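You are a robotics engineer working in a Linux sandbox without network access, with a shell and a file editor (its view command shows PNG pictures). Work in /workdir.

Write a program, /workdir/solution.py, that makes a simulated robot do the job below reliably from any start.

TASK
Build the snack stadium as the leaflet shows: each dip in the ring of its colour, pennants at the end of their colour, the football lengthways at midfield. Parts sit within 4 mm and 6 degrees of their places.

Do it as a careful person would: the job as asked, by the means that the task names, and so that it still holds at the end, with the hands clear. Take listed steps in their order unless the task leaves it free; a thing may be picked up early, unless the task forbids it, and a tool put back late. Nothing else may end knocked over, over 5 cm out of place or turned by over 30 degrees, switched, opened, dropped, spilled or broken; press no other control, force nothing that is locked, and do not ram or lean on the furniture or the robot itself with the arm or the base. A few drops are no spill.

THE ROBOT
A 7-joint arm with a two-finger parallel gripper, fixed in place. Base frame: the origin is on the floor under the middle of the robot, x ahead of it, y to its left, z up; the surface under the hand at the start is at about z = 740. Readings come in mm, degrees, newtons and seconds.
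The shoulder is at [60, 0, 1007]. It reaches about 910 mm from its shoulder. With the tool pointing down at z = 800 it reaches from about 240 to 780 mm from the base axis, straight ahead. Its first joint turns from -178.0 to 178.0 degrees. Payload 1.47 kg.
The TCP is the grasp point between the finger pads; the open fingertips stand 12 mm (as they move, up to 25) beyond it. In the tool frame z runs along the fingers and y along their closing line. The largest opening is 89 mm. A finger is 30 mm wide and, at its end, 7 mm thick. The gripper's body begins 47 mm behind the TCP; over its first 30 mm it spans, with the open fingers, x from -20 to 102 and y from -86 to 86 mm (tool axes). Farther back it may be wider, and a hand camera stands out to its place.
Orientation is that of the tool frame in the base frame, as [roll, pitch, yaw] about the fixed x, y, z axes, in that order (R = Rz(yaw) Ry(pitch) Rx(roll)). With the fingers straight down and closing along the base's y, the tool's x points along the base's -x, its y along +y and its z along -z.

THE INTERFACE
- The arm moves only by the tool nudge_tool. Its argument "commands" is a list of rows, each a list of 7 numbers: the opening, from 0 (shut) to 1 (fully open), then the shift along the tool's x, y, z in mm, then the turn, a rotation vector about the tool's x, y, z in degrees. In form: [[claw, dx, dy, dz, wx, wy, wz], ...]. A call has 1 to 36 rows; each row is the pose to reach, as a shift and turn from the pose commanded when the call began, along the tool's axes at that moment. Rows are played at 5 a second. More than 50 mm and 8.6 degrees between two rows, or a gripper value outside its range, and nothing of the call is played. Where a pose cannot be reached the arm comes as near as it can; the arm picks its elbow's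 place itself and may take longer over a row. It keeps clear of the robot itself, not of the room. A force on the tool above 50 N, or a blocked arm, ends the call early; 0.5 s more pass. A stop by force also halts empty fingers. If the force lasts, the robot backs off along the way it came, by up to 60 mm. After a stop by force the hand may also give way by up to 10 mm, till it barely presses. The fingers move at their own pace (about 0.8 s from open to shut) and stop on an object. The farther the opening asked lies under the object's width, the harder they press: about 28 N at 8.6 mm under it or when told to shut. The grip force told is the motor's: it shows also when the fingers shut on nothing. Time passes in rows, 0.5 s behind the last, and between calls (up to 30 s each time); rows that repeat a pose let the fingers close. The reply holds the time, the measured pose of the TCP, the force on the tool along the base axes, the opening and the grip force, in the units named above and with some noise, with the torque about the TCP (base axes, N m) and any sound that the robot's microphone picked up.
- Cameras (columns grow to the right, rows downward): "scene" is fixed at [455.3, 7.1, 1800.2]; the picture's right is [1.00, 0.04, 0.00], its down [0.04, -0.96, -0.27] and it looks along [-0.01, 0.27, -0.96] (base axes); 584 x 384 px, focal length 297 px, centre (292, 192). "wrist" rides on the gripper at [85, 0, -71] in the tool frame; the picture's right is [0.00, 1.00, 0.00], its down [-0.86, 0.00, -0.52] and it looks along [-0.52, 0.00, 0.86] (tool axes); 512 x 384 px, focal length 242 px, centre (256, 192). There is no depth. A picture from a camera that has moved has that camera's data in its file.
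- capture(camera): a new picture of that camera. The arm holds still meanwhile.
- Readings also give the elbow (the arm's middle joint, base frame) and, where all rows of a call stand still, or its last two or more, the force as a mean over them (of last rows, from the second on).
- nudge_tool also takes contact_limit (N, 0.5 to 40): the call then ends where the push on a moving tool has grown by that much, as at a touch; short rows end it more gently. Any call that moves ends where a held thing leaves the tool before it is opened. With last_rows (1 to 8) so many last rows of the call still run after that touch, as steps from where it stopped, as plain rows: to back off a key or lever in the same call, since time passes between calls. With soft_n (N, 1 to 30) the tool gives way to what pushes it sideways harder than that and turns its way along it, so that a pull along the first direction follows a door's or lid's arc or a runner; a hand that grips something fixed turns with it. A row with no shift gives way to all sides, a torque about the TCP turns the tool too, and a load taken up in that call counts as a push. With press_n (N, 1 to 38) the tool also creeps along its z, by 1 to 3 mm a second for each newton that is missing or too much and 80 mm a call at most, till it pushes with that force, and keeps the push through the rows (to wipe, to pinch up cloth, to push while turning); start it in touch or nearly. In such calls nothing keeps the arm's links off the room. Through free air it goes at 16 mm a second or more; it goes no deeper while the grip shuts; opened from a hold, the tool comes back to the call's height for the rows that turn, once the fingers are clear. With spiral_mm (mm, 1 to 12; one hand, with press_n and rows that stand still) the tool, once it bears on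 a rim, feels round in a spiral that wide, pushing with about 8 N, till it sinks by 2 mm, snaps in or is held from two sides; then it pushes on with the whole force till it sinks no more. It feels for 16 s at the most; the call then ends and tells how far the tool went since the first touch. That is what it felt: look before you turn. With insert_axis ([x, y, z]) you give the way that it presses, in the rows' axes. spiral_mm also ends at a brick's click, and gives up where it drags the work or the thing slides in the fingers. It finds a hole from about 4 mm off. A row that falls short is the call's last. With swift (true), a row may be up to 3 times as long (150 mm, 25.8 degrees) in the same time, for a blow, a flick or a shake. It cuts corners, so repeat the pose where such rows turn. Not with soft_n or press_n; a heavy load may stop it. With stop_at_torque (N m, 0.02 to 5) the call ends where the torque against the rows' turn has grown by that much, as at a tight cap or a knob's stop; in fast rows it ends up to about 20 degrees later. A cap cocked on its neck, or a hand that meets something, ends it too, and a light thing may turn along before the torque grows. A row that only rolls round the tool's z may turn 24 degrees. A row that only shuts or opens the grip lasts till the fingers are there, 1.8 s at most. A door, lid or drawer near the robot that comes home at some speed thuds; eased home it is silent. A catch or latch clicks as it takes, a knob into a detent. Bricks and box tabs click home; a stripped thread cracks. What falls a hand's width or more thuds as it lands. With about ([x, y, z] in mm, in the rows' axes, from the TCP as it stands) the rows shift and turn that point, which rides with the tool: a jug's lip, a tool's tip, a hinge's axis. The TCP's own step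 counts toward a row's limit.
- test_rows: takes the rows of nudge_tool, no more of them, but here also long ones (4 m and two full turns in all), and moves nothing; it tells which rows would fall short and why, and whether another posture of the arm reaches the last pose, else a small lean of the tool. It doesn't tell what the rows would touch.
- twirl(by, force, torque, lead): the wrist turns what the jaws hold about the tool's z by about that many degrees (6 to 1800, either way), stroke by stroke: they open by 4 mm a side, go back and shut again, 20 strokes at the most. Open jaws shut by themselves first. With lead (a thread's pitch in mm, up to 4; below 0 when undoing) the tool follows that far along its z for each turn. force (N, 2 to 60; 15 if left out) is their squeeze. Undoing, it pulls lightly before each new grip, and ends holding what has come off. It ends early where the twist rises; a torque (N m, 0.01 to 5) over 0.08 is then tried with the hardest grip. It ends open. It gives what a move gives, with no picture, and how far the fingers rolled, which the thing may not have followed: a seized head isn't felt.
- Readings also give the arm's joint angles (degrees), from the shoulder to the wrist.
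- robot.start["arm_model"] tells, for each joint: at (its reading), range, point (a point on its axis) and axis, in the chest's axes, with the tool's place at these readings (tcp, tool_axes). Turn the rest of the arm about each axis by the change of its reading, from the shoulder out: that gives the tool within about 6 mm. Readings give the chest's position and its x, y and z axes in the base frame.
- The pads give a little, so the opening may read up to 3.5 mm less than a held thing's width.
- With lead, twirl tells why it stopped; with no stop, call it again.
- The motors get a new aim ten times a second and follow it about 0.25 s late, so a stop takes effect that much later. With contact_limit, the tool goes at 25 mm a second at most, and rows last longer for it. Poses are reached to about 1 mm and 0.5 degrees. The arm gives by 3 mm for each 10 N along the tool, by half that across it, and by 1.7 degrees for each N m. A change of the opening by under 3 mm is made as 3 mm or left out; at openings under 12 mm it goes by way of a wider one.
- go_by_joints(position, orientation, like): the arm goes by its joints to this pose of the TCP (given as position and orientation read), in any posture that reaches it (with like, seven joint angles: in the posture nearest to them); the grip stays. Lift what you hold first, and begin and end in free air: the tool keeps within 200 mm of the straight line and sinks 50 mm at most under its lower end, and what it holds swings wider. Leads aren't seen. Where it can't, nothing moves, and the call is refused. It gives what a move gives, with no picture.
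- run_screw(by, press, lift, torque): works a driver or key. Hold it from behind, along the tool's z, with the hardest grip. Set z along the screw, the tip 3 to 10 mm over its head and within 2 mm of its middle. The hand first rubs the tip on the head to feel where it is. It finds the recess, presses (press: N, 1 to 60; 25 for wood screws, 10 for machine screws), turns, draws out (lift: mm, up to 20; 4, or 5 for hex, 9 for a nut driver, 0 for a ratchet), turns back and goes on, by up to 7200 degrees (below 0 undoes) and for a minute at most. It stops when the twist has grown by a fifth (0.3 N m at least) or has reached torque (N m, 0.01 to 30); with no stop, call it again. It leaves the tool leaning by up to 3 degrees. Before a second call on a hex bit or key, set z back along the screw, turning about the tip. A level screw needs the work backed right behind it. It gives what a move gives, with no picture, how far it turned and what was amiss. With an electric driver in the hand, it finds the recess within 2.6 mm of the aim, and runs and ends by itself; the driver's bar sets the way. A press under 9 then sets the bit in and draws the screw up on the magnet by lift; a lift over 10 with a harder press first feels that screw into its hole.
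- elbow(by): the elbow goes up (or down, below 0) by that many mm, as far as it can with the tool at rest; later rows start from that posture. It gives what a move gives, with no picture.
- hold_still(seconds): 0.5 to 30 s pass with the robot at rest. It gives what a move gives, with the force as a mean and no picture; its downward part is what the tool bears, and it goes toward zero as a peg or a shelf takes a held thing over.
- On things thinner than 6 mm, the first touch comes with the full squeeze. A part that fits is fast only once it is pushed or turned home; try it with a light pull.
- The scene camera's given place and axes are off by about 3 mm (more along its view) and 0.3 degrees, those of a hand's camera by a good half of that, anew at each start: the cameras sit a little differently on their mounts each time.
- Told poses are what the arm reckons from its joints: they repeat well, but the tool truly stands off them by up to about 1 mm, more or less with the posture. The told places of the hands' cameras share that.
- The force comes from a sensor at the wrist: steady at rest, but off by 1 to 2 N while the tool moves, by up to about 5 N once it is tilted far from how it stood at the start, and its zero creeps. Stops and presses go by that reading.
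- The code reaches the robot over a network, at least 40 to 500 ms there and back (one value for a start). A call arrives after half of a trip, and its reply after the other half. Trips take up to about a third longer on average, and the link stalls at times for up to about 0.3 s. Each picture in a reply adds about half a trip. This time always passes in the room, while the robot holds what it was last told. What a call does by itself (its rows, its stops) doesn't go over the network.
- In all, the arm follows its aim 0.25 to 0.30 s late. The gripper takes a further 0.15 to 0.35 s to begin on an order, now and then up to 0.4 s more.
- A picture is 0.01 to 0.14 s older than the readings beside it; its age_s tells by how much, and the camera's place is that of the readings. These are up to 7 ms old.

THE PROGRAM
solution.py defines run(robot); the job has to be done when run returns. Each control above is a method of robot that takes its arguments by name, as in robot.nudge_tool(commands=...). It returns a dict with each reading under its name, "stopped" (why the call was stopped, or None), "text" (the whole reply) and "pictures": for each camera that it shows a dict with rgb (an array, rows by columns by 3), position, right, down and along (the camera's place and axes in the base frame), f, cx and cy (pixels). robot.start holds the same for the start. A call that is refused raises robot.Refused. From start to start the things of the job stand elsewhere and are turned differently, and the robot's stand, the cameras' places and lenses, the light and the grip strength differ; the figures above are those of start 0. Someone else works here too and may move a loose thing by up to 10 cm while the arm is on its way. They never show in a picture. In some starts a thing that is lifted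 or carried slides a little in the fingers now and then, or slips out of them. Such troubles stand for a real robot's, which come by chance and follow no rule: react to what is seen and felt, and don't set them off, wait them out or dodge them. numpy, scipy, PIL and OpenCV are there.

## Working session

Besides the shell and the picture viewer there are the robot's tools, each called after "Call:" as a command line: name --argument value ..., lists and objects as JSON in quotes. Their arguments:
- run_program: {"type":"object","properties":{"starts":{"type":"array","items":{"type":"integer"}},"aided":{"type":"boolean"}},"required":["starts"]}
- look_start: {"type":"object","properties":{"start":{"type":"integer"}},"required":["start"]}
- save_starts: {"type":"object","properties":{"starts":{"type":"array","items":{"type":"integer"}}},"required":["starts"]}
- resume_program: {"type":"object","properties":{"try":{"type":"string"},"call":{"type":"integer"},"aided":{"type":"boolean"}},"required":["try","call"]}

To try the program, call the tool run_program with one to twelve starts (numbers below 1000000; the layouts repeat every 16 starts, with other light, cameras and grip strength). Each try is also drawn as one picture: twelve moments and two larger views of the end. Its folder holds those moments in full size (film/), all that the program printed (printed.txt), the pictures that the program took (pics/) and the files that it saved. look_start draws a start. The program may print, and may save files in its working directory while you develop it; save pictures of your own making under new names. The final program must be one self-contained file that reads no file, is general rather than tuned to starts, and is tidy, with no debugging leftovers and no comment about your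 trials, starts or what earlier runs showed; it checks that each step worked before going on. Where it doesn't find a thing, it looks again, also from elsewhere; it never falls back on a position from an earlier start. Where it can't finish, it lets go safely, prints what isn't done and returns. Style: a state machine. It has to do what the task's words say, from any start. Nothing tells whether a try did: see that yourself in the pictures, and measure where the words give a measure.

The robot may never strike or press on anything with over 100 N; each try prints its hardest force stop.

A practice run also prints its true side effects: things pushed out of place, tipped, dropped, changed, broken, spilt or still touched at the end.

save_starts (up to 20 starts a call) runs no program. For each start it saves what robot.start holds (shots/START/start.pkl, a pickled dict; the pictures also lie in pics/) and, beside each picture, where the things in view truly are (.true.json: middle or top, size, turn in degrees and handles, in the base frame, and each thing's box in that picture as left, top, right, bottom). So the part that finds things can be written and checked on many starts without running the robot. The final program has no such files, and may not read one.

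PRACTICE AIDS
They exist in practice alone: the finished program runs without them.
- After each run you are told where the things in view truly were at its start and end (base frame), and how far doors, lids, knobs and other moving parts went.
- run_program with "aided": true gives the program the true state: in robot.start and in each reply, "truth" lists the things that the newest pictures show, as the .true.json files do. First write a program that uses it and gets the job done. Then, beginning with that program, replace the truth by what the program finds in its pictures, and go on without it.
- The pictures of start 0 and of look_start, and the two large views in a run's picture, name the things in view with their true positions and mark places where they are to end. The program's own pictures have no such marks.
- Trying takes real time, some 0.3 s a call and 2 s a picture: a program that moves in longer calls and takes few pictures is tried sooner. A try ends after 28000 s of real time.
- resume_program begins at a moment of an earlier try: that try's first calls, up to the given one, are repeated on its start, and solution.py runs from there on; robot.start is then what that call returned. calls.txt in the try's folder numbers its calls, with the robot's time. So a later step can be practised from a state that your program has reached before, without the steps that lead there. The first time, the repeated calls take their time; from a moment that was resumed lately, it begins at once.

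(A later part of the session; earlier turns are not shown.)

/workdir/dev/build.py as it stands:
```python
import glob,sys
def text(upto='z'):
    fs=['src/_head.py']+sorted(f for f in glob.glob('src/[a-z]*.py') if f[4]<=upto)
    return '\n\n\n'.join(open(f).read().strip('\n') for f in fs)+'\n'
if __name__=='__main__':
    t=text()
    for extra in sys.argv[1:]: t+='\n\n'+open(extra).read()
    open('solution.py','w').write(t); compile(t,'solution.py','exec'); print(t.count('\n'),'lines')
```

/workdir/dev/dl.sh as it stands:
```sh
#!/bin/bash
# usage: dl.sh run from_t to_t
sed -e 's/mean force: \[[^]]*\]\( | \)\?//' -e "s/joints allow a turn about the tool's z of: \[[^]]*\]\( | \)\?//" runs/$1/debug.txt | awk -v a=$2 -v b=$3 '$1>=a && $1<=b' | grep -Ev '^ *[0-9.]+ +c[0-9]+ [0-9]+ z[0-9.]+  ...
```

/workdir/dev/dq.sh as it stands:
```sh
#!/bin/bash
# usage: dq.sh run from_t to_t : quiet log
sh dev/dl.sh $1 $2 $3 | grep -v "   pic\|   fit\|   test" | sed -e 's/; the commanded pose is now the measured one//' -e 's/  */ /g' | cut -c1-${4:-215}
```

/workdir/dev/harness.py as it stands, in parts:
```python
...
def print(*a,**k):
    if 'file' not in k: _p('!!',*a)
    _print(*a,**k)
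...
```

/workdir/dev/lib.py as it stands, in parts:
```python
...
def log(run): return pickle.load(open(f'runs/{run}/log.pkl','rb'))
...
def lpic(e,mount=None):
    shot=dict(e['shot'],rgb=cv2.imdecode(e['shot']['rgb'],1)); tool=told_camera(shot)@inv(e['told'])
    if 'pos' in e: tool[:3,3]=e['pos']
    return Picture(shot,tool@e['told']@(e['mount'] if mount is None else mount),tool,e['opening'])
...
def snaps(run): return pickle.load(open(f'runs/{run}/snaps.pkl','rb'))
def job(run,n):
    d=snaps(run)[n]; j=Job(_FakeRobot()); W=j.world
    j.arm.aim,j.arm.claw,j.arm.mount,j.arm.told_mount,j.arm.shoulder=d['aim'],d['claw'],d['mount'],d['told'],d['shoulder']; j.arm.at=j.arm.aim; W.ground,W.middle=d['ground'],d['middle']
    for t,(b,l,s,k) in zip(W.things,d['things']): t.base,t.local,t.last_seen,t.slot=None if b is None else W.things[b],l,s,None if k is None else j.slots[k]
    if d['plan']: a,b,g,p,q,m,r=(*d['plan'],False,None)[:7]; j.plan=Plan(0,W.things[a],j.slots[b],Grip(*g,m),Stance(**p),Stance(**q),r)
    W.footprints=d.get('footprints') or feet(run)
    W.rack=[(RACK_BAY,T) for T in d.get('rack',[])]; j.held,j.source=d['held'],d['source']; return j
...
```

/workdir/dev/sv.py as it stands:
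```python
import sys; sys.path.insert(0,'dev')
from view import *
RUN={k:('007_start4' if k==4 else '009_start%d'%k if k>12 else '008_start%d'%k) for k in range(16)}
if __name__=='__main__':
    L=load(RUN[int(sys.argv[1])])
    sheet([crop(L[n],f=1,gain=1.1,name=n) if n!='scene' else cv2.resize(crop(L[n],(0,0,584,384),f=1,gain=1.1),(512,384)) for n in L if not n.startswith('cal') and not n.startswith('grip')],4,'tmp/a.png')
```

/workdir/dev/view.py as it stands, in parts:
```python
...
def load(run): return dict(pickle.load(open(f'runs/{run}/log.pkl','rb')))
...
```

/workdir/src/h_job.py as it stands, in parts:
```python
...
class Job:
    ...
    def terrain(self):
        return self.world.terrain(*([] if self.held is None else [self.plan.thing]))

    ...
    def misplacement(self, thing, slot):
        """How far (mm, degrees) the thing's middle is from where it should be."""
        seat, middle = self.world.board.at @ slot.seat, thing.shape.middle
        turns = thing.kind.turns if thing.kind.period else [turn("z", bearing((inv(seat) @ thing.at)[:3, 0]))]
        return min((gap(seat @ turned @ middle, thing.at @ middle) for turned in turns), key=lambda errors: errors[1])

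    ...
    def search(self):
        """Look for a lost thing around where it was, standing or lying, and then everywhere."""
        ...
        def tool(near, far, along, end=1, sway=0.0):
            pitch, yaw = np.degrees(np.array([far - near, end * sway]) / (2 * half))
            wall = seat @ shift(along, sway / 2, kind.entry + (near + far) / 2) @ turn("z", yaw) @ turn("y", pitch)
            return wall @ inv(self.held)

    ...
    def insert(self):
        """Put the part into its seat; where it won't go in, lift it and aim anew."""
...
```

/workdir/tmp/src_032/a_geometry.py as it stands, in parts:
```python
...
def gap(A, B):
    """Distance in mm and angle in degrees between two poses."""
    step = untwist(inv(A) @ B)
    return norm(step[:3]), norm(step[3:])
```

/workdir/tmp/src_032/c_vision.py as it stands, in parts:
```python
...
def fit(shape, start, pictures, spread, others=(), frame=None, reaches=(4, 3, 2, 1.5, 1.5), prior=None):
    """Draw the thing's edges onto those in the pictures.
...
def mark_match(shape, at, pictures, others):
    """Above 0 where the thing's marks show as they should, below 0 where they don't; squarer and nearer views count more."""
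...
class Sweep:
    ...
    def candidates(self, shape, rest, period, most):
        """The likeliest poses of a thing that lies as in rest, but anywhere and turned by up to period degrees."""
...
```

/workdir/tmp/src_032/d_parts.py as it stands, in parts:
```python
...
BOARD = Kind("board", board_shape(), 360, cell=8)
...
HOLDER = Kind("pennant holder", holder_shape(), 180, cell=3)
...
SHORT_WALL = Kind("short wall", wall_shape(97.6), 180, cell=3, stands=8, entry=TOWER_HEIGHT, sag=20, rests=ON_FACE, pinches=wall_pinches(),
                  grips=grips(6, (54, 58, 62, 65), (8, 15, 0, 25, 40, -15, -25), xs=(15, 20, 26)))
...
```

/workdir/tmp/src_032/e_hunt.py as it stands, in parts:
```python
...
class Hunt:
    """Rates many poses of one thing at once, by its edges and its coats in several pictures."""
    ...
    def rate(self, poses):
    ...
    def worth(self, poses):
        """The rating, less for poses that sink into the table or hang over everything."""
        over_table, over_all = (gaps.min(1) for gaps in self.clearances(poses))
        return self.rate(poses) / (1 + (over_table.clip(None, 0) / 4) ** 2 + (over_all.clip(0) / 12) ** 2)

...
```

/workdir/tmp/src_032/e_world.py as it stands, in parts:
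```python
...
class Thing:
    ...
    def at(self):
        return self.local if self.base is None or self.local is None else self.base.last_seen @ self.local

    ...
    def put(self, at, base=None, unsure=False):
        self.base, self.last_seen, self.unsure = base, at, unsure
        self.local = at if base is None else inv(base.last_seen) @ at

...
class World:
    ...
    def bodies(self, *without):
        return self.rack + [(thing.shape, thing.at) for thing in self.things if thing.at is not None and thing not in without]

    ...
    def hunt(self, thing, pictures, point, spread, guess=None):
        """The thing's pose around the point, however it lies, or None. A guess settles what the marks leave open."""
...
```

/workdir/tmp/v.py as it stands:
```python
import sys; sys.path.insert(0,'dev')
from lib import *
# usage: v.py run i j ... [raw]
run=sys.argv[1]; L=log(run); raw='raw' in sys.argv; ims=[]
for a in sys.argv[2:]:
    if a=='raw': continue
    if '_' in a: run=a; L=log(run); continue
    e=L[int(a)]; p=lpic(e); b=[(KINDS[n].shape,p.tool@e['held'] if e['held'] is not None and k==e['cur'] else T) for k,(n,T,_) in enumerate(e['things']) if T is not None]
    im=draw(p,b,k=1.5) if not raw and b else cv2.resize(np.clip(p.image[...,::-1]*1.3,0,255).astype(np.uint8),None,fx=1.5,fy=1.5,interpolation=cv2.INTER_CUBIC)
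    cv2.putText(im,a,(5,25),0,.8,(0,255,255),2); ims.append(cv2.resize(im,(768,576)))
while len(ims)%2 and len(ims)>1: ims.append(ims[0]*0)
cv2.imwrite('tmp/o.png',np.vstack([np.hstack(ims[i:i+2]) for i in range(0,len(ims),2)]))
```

```bash
cd /workdir && python tmp/v.py 031_start18 -1 -2 -3 -4; python - <<'E'
import sys; sys.path.insert(0,'dev')
from lib import *
L=log('031_start18')
prev=None
for i,e in enumerate(L):
    if e['t']>960:
        s=[(np.round(t['centre']).tolist(),t.get('tilt'),t.get('turned',t.get('yaw'))) for t in e['truth'] if 'short' in t['name'] and t['centre'][1]>350 or 'field' in t['name']]
        if s!=prev and len(s)>1: print(i,e['t'],e['state'],s); prev=s
print(L[-1]['truth'][0])
import pickle
s=pickle.load(open('shots/0/start.pkl','rb')); print(s['arm_model'], s['joint angles'])
E
sh dev/dq.sh 031_start18 1634 1800 | head -20;  grep "test:" runs/031_start21/debug.txt | tail -1 | cut -c150-500
```

```text
120 962.9 approach [([378.0, 293.0, 761.0], 0, -45.0), ([83.0, 557.0, 777.0], 0, 46.0)]
121 984.0 align [([376.0, 295.0, 761.0], 0, -46.0), ([346.0, 474.0, 931.0], 18, 45.0), ([83.0, 557.0, 777.0], 0, 46.0)]
122 987.3 align [([376.0, 295.0, 761.0], 0, -46.0), ([345.0, 476.0, 919.0], 18, 45.0), ([83.0, 557.0, 777.0], 0, 46.0)]
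123 1027.7 verify [([376.0, 295.0, 761.0], 0, -46.0), ([307.0, 438.0, 830.0], 33, 45.0), ([83.0, 557.0, 777.0], 0, 46.0)]
127 1058.3 align [([376.0, 295.0, 761.0], 0, -46.0), ([305.0, 413.0, 798.0], 119, 19.0)]
129 1097.7 verify [([376.0, 295.0, 761.0], 0, -46.0), ([304.0, 413.0, 798.0], 119, 19.0)]
135 1144.8 verify [([376.0, 295.0, 761.0], 0, -46.0), ([304.0, 413.0, 798.0], 119, 18.0)]
153 1308.9 verify [([376.0, 295.0, 761.0], 0, -46.0), ([304.0, 414.0, 787.0], 100, 12.0)]
180 1533.8 verify [([376.0, 296.0, 761.0], 0, -46.0), ([304.0, 414.0, 787.0], 100, 12.0)]
186 1604.1 align [([376.0, 295.0, 761.0], 0, -46.0), ([304.0, 414.0, 787.0], 99, 12.0)]
188 1644.6 align [([376.0, 295.0, 761.0], 0, -46.0), ([303.0, 414.0, 787.0], 99, 12.0)]
190 1678.2 verify [([376.0, 296.0, 761.0], 0, -46.0), ([303.0, 414.0, 787.0], 99, 12.0)]
{'name': 'stadium field', 'centre': [376.0, 296.0, 761.0], 'size': [340.0, 260.0, 42.0], 'yaw': -46.0, 'tilt': 0, 'foot_top_z': [740.0, 782.0]}
{'at': [86.46, -13.32, 0.78, 113.78, 0.21, 79.5, -92.75], 'range': [[-175.0, 175.0], [-116.0, 118.0], [-175.0, 175.0], [-3.0, 181.0], [-175.0, 175.0], [-95.0, 178.0], [-175.0, 175.0]], 'point': [[60.0, 0.0, 0.0], [60.0, 0.0, 0.0], [55.8, -67.4, 285.1], [58.3, -16.3, 297.2], [75.2, 334.1, 311.2], [75.2, 334.1, 311.2], [78.9, 410.1, 214.3]], 'axis': [[0.0, 0.0, 1.0], [-0.9981, 0.0617, 0.0], [-0.0142, -0.2299, 0.9731], [-0.9988, 0.0485, -0.0031], [0.0482, 0.9822, -0.1816], [-0.9988, 0.0491, 0.0004], [-0.0004, 0.0006, -1.0]], 'slides': [False, False, False, False, False, False, False], 'tcp': [78.9, 410.2, 64.5], 'tool_axes': [[-1.0, 0.0012, 0.0004], [0.0012, 1.0, 0.0006], [-0.0004, 0.0006, -1.0]]} [86.5, -13.3, 0.8, 113.8, 0.2, 79.5, -92.7]
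1634.9 c732 8 [ 5.78 -0.6 25.35 -0.07 -0.28 -0.12] F[1.06 0.65 0.4 ] M[-0.11 0.18 0.03] w11.5 g25 
1637.7 c733 10 pr6.4so2.2 [ 5.5 -0.44 23.45 -0.27 -0.28 -0.22] F[1.91 0.09 7.2 ] M[-0.19 0.08 0.01] w11.5 g25 
1640.0 c734 8 [-4.06 1.29 25.26 0.03 0.32 0.38] F[1.06 0.65 0.5 ] M[-0.11 0.18 0.01] w11.5 g25 
1642.8 c735 10 pr6.5so2.2 [-3.93 1.83 22.96 -0.36 -0.28 0.38] F[ 0.92 -0.34 5.6 ] M[-0.15 0.15 -0. ] w11.5 g25 
1644.6 c736 5 co10.6 [-3.4 1.08 41.86 -0.37 -0.18 0.28] F[1.06 0.65 0.4 ] M[-0.1 0.17 0.02] w11.5 g25 
1644.6 ALIGN call 736
1644.6 held s0.46 n113 [-0.04 0.06 0.15 0.01 -0.03 -1.22] 
1647.8 held s0.33 n114 [ 0.03 0.03 0.13 -0.01 0.01 -0.4 ] 
1647.8 INSERT call 740
1650.0 c741 5 [ 0.75 -0.51 28.13 -0.07 0.12 -0.19] F[0.98 0.86 0.5 ] M[-0.14 0.15 0.02] w11.5 g24 
1652.8 c742 10 pr6.5so2.3 [ 0.45 0.18 23.03 -0.07 0.02 -0.19] F[ 1.49 -0.62 6.1 ] M[-0.24 0.11 0.01] w11.5 g24 
1655.0 c743 7 [ 0. -4.27 26.23 -0.07 0.12 0.31] F[1.05 0.79 0.5 ] M[-0.11 0.17 0.01] w11.5 g25 
1657.7 c744 10 pr6.5so2.3 [ 0.13 -3.7 23.33 -0.17 0.02 0.31] F[ 1.14 -1.11 6. ] M[-0.24 0.15 0.02] w11.5 g25 
1660.1 c745 8 [ 2.92 1.68 26.03 0.03 0.12 -0.09] F[0.98 0.72 0.6 ] M[-0.11 0.16 0.03] w11.5 g25 
1662.9 c746 10 pr6.6so2.2 [ 2.97 2.47 23.23 -0.07 0.02 -0.19] F[ 1.5 -1.46 7.5 ] M[-0.29 0.12 0.01] w11.5 g25 
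1665.3 c747 8 [-4.76 -0.86 25.33 0.03 0.12 -0.19] F[1.2 0.65 0.6 ] M[-0.1 0.2 0.01] w11.5 g25 
1668.0 c748 10 pr6.6so2.4 [-5.05 -0.89 3.03 0.03 0.12 -0.09] F[0.84 0.86 0.7 ] M[-0.11 0.15 0.01] w11.5 g25 
1670.4 c749 8 pr8.6so2.4 [-4.92 -0.34 -1.57 0.13 0.12 -0.09] F[ 0.72 -0.69 7.4 ] M[-0.18 0.16 0.01] w11.5 g24 
1672.8 c750 8 pr3.6so2.4 [-4.97 -0.55 -1.57 0.13 0.22 -0.09] F[0.7 1.14 3.3 ] M[-0.03 0.18 0.02] w11.5 g25 
1672.8 RELEASE call 750
; another posture of the arm reaches the last pose)
```

View /workdir/runs/031_start18/film.png

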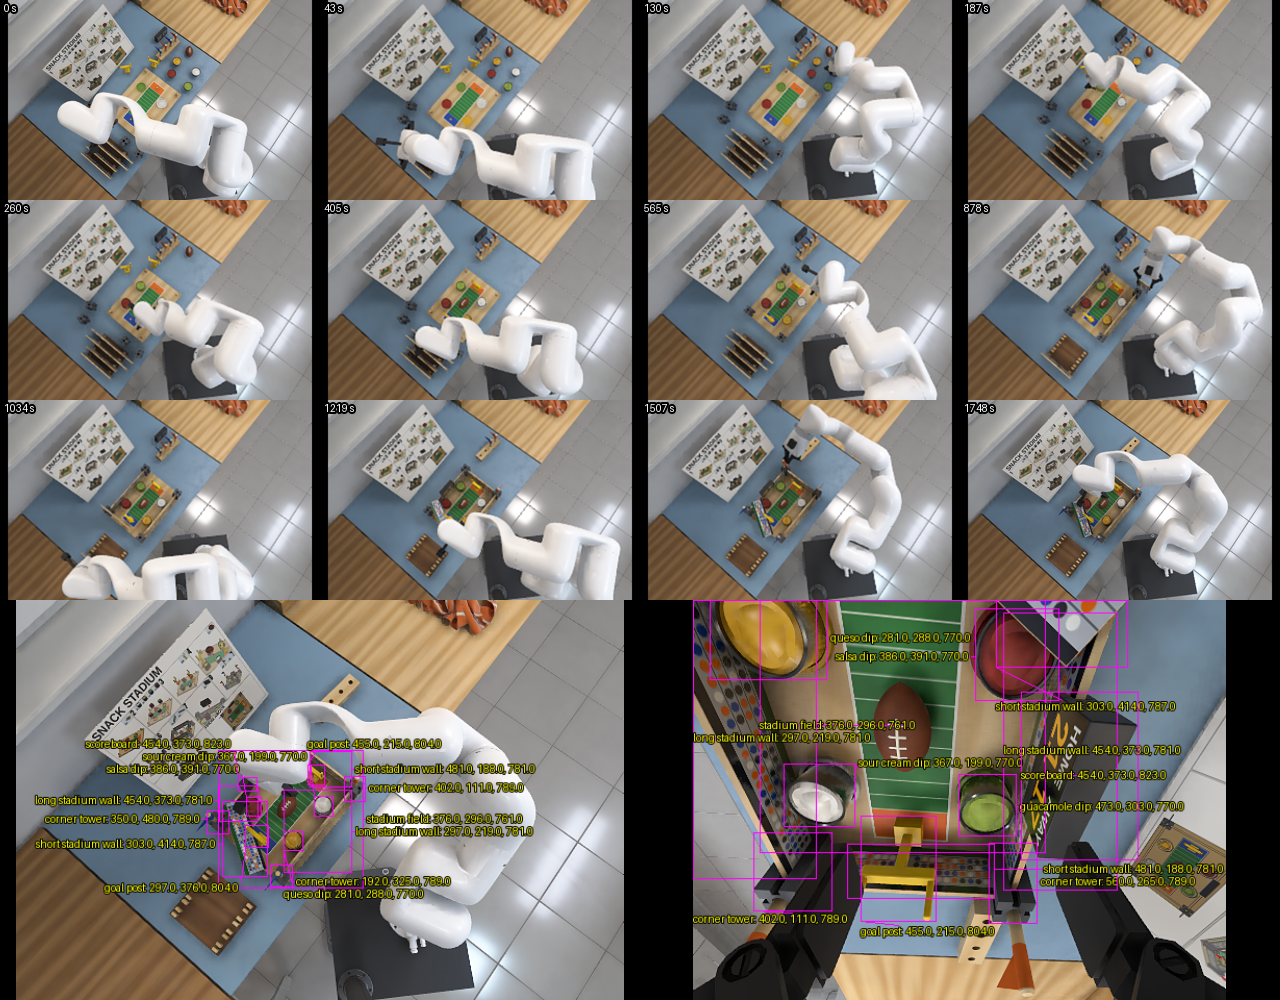

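```bash
cd /workdir && python - <<'E'
import sys; sys.path.insert(0,'dev')
from lib import *
L=log('031_start16')
for i,e in enumerate(L):
    if 950<e['t']<1010:
        s=[(np.round(t['centre']).tolist(),t.get('tilt'),t.get('yaw'),t['foot_top_z']) for t in e['truth'] if 'short' in t['name'] and t['centre'][0]<300]
        p=lpic(e); W=p.tool@e['held'] if e['held'] is not None else None
        print(i,e['t'],e['state'],s,None if W is None else ((W@SHORT_WALL.shape.middle)[:3,3],W[:3,0]))
E
grep -n "pic" runs/031_start16/debug.txt | awk '$2>980 && $2<1001' | head; cat runs/03[01]*/debug.txt | awk '/on the board cost/{k=$3" "$4; r=/REST/} /  held s/{ if (k ~ /wall/ && !r) printf "%s ", $3}' | tr ' ' '\n' | sort | uniq -c | awk '{printf "%s:%s ",$2,$1}'
```

```text
126 953.6 approach [([146.0, 587.0, 767.0], 90, 35.0, [764.0, 770.0])] None
127 959.4 approach [([146.0, 587.0, 767.0], 90, 35.0, [764.0, 770.0])] None
128 962.9 approach [([146.0, 587.0, 767.0], 90, 35.0, [764.0, 770.0])] None
129 983.1 set_down [([152.0, 342.0, 966.0], 90, -138.0, [868.0, 1064.0])] (array([151.07, 341.55, 965.64]), array([0.09, 0.08, 0.99]))
130 990.0 set_down [([151.0, 342.0, 873.0], 89, -144.0, [775.0, 971.0])] (array([150.8 , 341.44, 871.22]), array([0.08, 0.08, 0.99]))
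131 1007.9 examine [([-24.0, 395.0, 3.0], 90, -63.0, [0.0, 6.0])] None
576: 983.1    pic 129 call 467
579: 990.0    pic 130 call 469
s0.38:1 s0.39:2 s0.44:2 s0.46:2 s0.48:1 s0.49:1 s0.51:1 s0.54:1 s0.55:1 s0.58:1 s0.59:1 s0.69:1 s0.71:2 s0.72:1 s0.73:1 s0.74:1 s0.75:7 s0.76:2 s0.77:3 s0.78:2 s0.79:3 s0.80:5 s0.81:4 s0.82:4 s0.83:4 s0.84:5 s0.85:2 s0.86:4 s0.87:4 s0.88:2 s0.89:2 s0.90:3 s0.92:1 s0.94:2 s0.95:1 
```

```bash
cd /workdir && python tmp/v.py 031_start16 128 129 130 131
```

```text
(no output)
```

View /workdir/tmp/o.png

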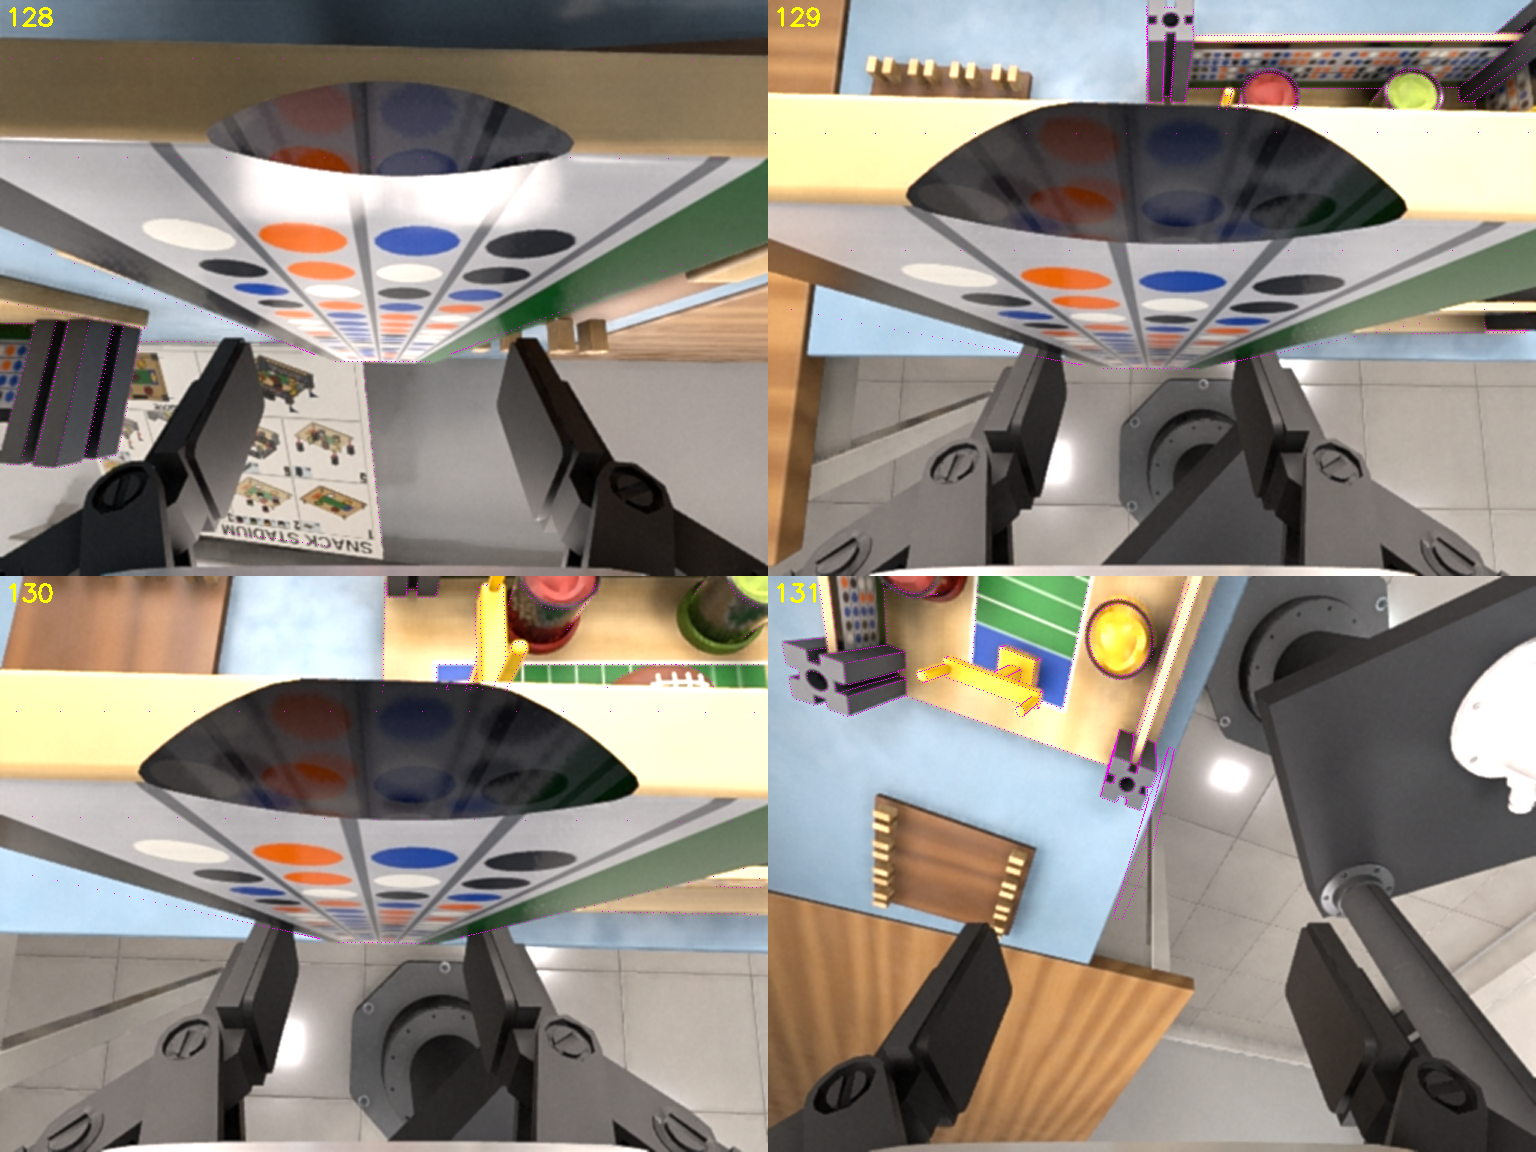

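```bash
cd /workdir && python tmp/v.py 031_start18 121 123 127 129; grep -h "fit .* wall" runs/031_start18/debug.txt | awk '$1>1020 && $1<1100'; for r in runs/03[01]*; do awk '/VERIFY/{v=1} /CHOOSE/{v=0} v&&/fit .* wall/{printf "%s,%s,%s ", $5,$6,$7}' $r/debug.txt; echo; done
```

```text
1027.7      fit short wall s0.56 p0.66 n144 [-0.   -0.44 -0.    0.01 -0.   -0.18]
1027.7      fit short wall s0.64 p0.18 n138 [-0.    0.03 -0.01 -0.   -0.    0.18]
1034.0      fit short wall s0.99 p0.84 n170 [-0.93  0.27  0.02 -0.    0.   -0.01]
1038.7      fit short wall s0.96 p0.84 n161 [-0.06  0.   -0.12  0.   -0.    0.09]
1043.2      fit short wall s0.84 p0.78 n112 [-0.1  -0.   -0.08  0.   -0.01 -0.1 ]
1097.7      fit short wall s0.99 p0.73 n161 [-0.42 -0.06  0.   -0.    0.05  0.2 ]
s0.99,p0.92,n195 s1.00,p0.87,n191 s0.93,p0.70,n162 s0.98,p0.89,n165 

s0.95,p0.90,n197 s0.99,p0.62,n193 s0.96,p0.38,n167 s0.97,p0.73,n165 
s1.00,p0.88,n184 s0.97,p0.77,n318 s0.96,p0.51,n159 s0.98,p0.84,n262 
s0.98,p0.92,n197 s0.99,p0.92,n213 s0.83,p0.74,n168 s0.98,p0.87,n160 
s0.98,p0.66,n187 s0.89,p0.62,n188 s0.98,p0.41,n161 
s0.98,p0.89,n196 s0.99,p0.85,n195 s0.96,p0.72,n162 

s1.00,p0.79,n188 s0.99,p0.90,n187 s0.56,p0.66,n144 s0.64,p0.18,n138 s0.99,p0.73,n161 
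s0.99,p0.94,n194 s1.00,p0.78,n191 s0.95,p0.62,n167 s0.96,p0.86,n164 
s1.00,p0.95,n193 s0.99,p0.91,n188 s0.91,p0.63,n161 s0.98,p0.92,n165 
```

View /workdir/tmp/o.png

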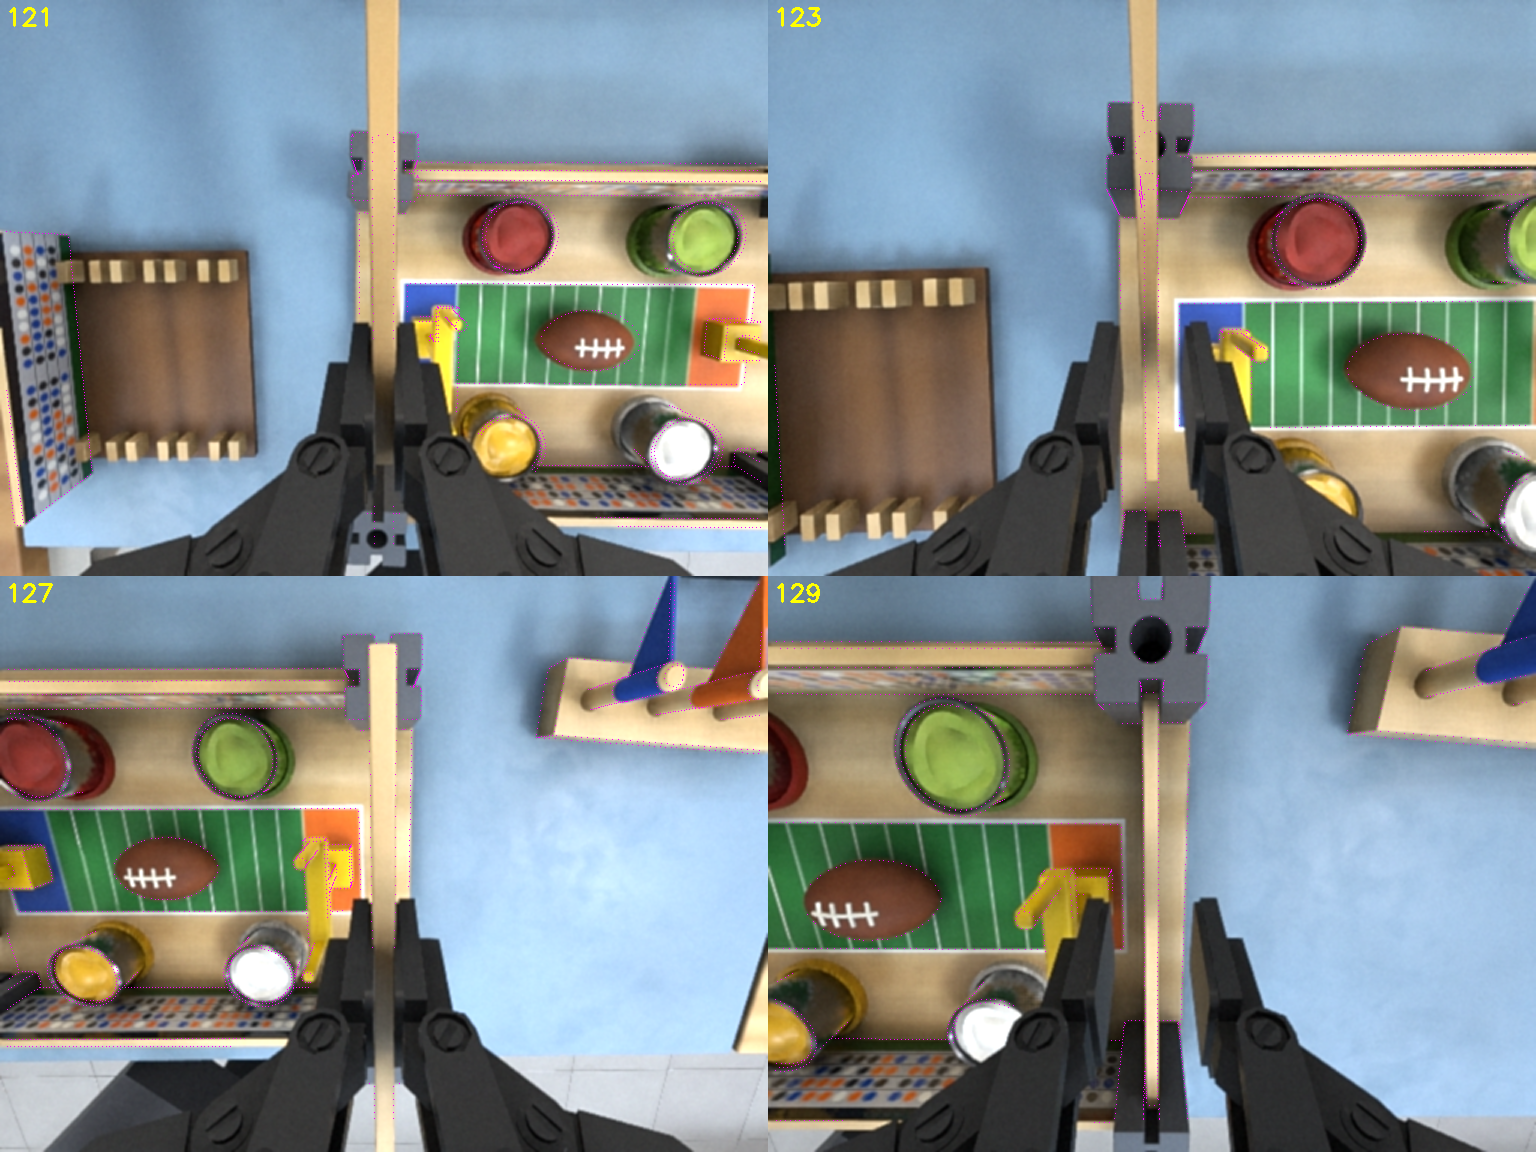

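```bash
cd /workdir && python - <<'E'
import re,glob,collections,numpy as np
D=collections.defaultdict(list); I=collections.defaultdict(list)
for f in glob.glob('runs/03[01]*/debug.txt')+glob.glob('runs/02[67]*/debug.txt'):
    st=''; first=False
    for l in open(f):
        m=re.search(r'^ *[\d.]+ ([A-Z_]+) call',l)
        if m: st=m[1]; first=True
        m=re.search(r'fit (.*) s([\d.]+) p(-?[\d.]+) n(\d+)',l)
        if m and m[1]!='board':
            k=m[1].split()[-1]
            if st=='VERIFY' and first: D[k].append((float(m[2]),float(m[3]))); first=False
            if st=='INSPECT': I[k].append(float(m[2]))
for k in D: a=np.array(D[k]); print(k,len(a),'verify',np.sort(a[:,0])[:8],'med',np.median(a[:,0]),'| inspect',np.sort(I[k])[:6])
E
cat > tmp/hs.py <<'E'
import sys; sys.path.insert(0,'dev')
from lib import *
run=sys.argv[1]; S=snaps(run); n=max(k for k in S if S[k]['state']=='inspect'); j=job(run,n); W=j.world
P=[lpic(e) for e in log(run) if e['state']=='inspect'][-4:]
for t in W.things:
    if t.slot and t.kind.name in sys.argv[2:] or t.slot and len(sys.argv)==2:
        T=W.hunt(t,P,t.centre,25,t.at); old=t.at
        if T is None: print(t.kind.name,None); continue
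        t.put(T,W.board); print(t.kind.name,np.round(j.misplacement(t,t.slot),1),np.round(mark_match(t.shape,T,P,W.bodies(t)),2)); t.put(old,W.board)
E
python tmp/hs.py 031_start19
```

```text
dip 64 verify [0.66 0.69 0.76 0.76 0.78 0.79 0.81 0.82] med 0.88 | inspect [0.54 0.61 0.68 0.69 0.7  0.73]
post 46 verify [0.62 0.69 0.72 0.76 0.76 0.78 0.79 0.79] med 0.835 | inspect [0.37 0.38 0.74 0.76 0.77 0.8 ]
football 14 verify [0.81 0.83 0.87 0.94 0.96 0.96 0.96 0.96] med 0.96 | inspect [0.83 0.95 0.96 0.96 0.97 0.98]
tower 55 verify [0.8  0.81 0.81 0.81 0.81 0.82 0.82 0.84] med 0.88 | inspect [0.64 0.66 0.73 0.74 0.74 0.74]
wall 50 verify [0.56 0.83 0.85 0.85 0.88 0.89 0.91 0.93] med 0.98 | inspect [0.72 0.81 0.85 0.87 0.87 0.89]
scoreboard 12 verify [0.79 0.85 0.9  0.92 0.93 0.93 0.93 0.94] med 0.93 | inspect [0.76 0.88 0.89 0.93 0.96 0.97]
pennant 46 verify [0.54 0.57 0.59 0.64 0.68 0.7  0.72 0.75] med 0.92 | inspect [0.67 0.67 0.69 0.69 0.71 0.72]
long wall [22.4 11.1] 0.0
long wall [21.1 21.8] 0.0
short wall [18.8 26.1] 0.0
short wall [17.4 27.7] 0.0
goal post [0.6 0.2] 0.0
goal post [1. 0.] 0.0
scoreboard [ 9. 22.] 0.0
blue pennant [2.  1.5] 0.0
orange pennant [1.5 0.7] 0.0
orange pennant [0.1 2.1] 0.0
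blue pennant [1.2 3.4] 0.0
tower [0.3 0.2] 0.0
tower [0.8 0.1] 0.0
tower [0.8 1.4] 0.0
tower [1.2 0. ] 0.0
football [1.7 0. ] 2.78
red dip [1.7 0. ] 0.0
green dip [1. 0.] 0.0
yellow dip [ 6.4 20. ] 0.0
white dip [2.2 0. ] 0.0
```

```bash
cd /workdir && cat > tmp/hs2.py <<'E'
import sys; sys.path.insert(0,'dev')
from lib import *
run=sys.argv[1]; S=snaps(run); n=max(k for k in S if S[k]['state']=='inspect'); j=job(run,n); W=j.world
P=[lpic(e) for e in log(run) if e['state']=='inspect'][-4:]
for t in W.things:
    if t.slot and t.kind.name in ('long wall','short wall','scoreboard','yellow dip'):
        known=[(o.shape,o.at) for o in W.things if o.at is not None and o is not t and o.kind not in (BOARD,HOLDER)]
        h=Hunt(t.shape,P,known,W.terrain(t)); c=h.candidates(t.centre,25)[:3]+[t.at]
        for T in c:
            f=fit(t.shape,T,P,(4,4,4,5,5,5),W.bodies(t),T@t.shape.middle,(3,2,1.5,1.5))
            print(t.kind.name,'s%.2f n%d worth %.3f rate %.3f'%(f.support,f.count,h.worth(f.at[None])[0],h.rate(f.at[None])[0]),np.round(gap(f.at,t.at),1),'marks %.2f'%mark_match(t.shape,f.at,P,W.bodies(t)))
E
python tmp/hs2.py 031_start19
```

```text
long wall s0.63 n881 worth 0.150 rate 0.150 [ 35.3 177.9] marks 0.00
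long wall s0.45 n1283 worth 0.163 rate 0.163 [ 83.2 172.9] marks 0.00
long wall s0.69 n900 worth 0.118 rate 0.118 [ 30.6 178.2] marks 0.00
long wall s0.89 n842 worth 0.061 rate 0.061 [1.7 0.3] marks 0.00
long wall s0.98 n1299 worth 0.239 rate 0.239 [ 32.6 179.9] marks 0.00
long wall s0.98 n1283 worth 0.189 rate 0.189 [33.5 21.8] marks 0.00
long wall s0.98 n1352 worth 0.304 rate 0.304 [ 24.7 180. ] marks 0.00
long wall s0.99 n1180 worth 0.150 rate 0.150 [1.6 0.6] marks 0.07
short wall s0.79 n759 worth 0.191 rate 0.191 [30.5 26. ] marks 0.00
short wall s0.77 n805 worth 0.366 rate 0.366 [ 34.7 178.2] marks 0.00
short wall s0.63 n691 worth 0.234 rate 0.234 [ 39.4 179.4] marks 0.00
short wall s0.95 n695 worth 0.189 rate 0.189 [0.9 0.5] marks 0.02
short wall s0.72 n713 worth 0.096 rate 0.096 [ 43.5 179.6] marks 0.00
short wall s0.61 n835 worth 0.342 rate 0.342 [ 43.4 178. ] marks 0.00
short wall s0.64 n785 worth 0.311 rate 0.311 [48.7 29. ] marks 0.00
short wall s0.99 n716 worth 0.092 rate 0.092 [1.1 0.5] marks 0.02
scoreboard s0.77 n390 worth 0.450 rate 0.450 [ 19.  178.3] marks 0.00
scoreboard s0.73 n466 worth 0.272 rate 0.390 [ 20.8 179.3] marks 0.00
scoreboard s0.79 n389 worth 0.463 rate 0.463 [ 19.1 178.1] marks 0.00
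scoreboard s0.99 n658 worth 0.210 rate 0.210 [0.7 0.4] marks 0.38
yellow dip s0.73 n656 worth 0.458 rate 0.458 [17.2 70.4] marks 0.00
yellow dip s0.85 n627 worth 0.328 rate 0.328 [  4.2 128. ] marks 0.00
yellow dip s0.83 n636 worth 0.290 rate 0.290 [ 2.8 15. ] marks 0.00
yellow dip s0.86 n650 worth 0.313 rate 0.313 [1.6 3.1] marks 0.00
```

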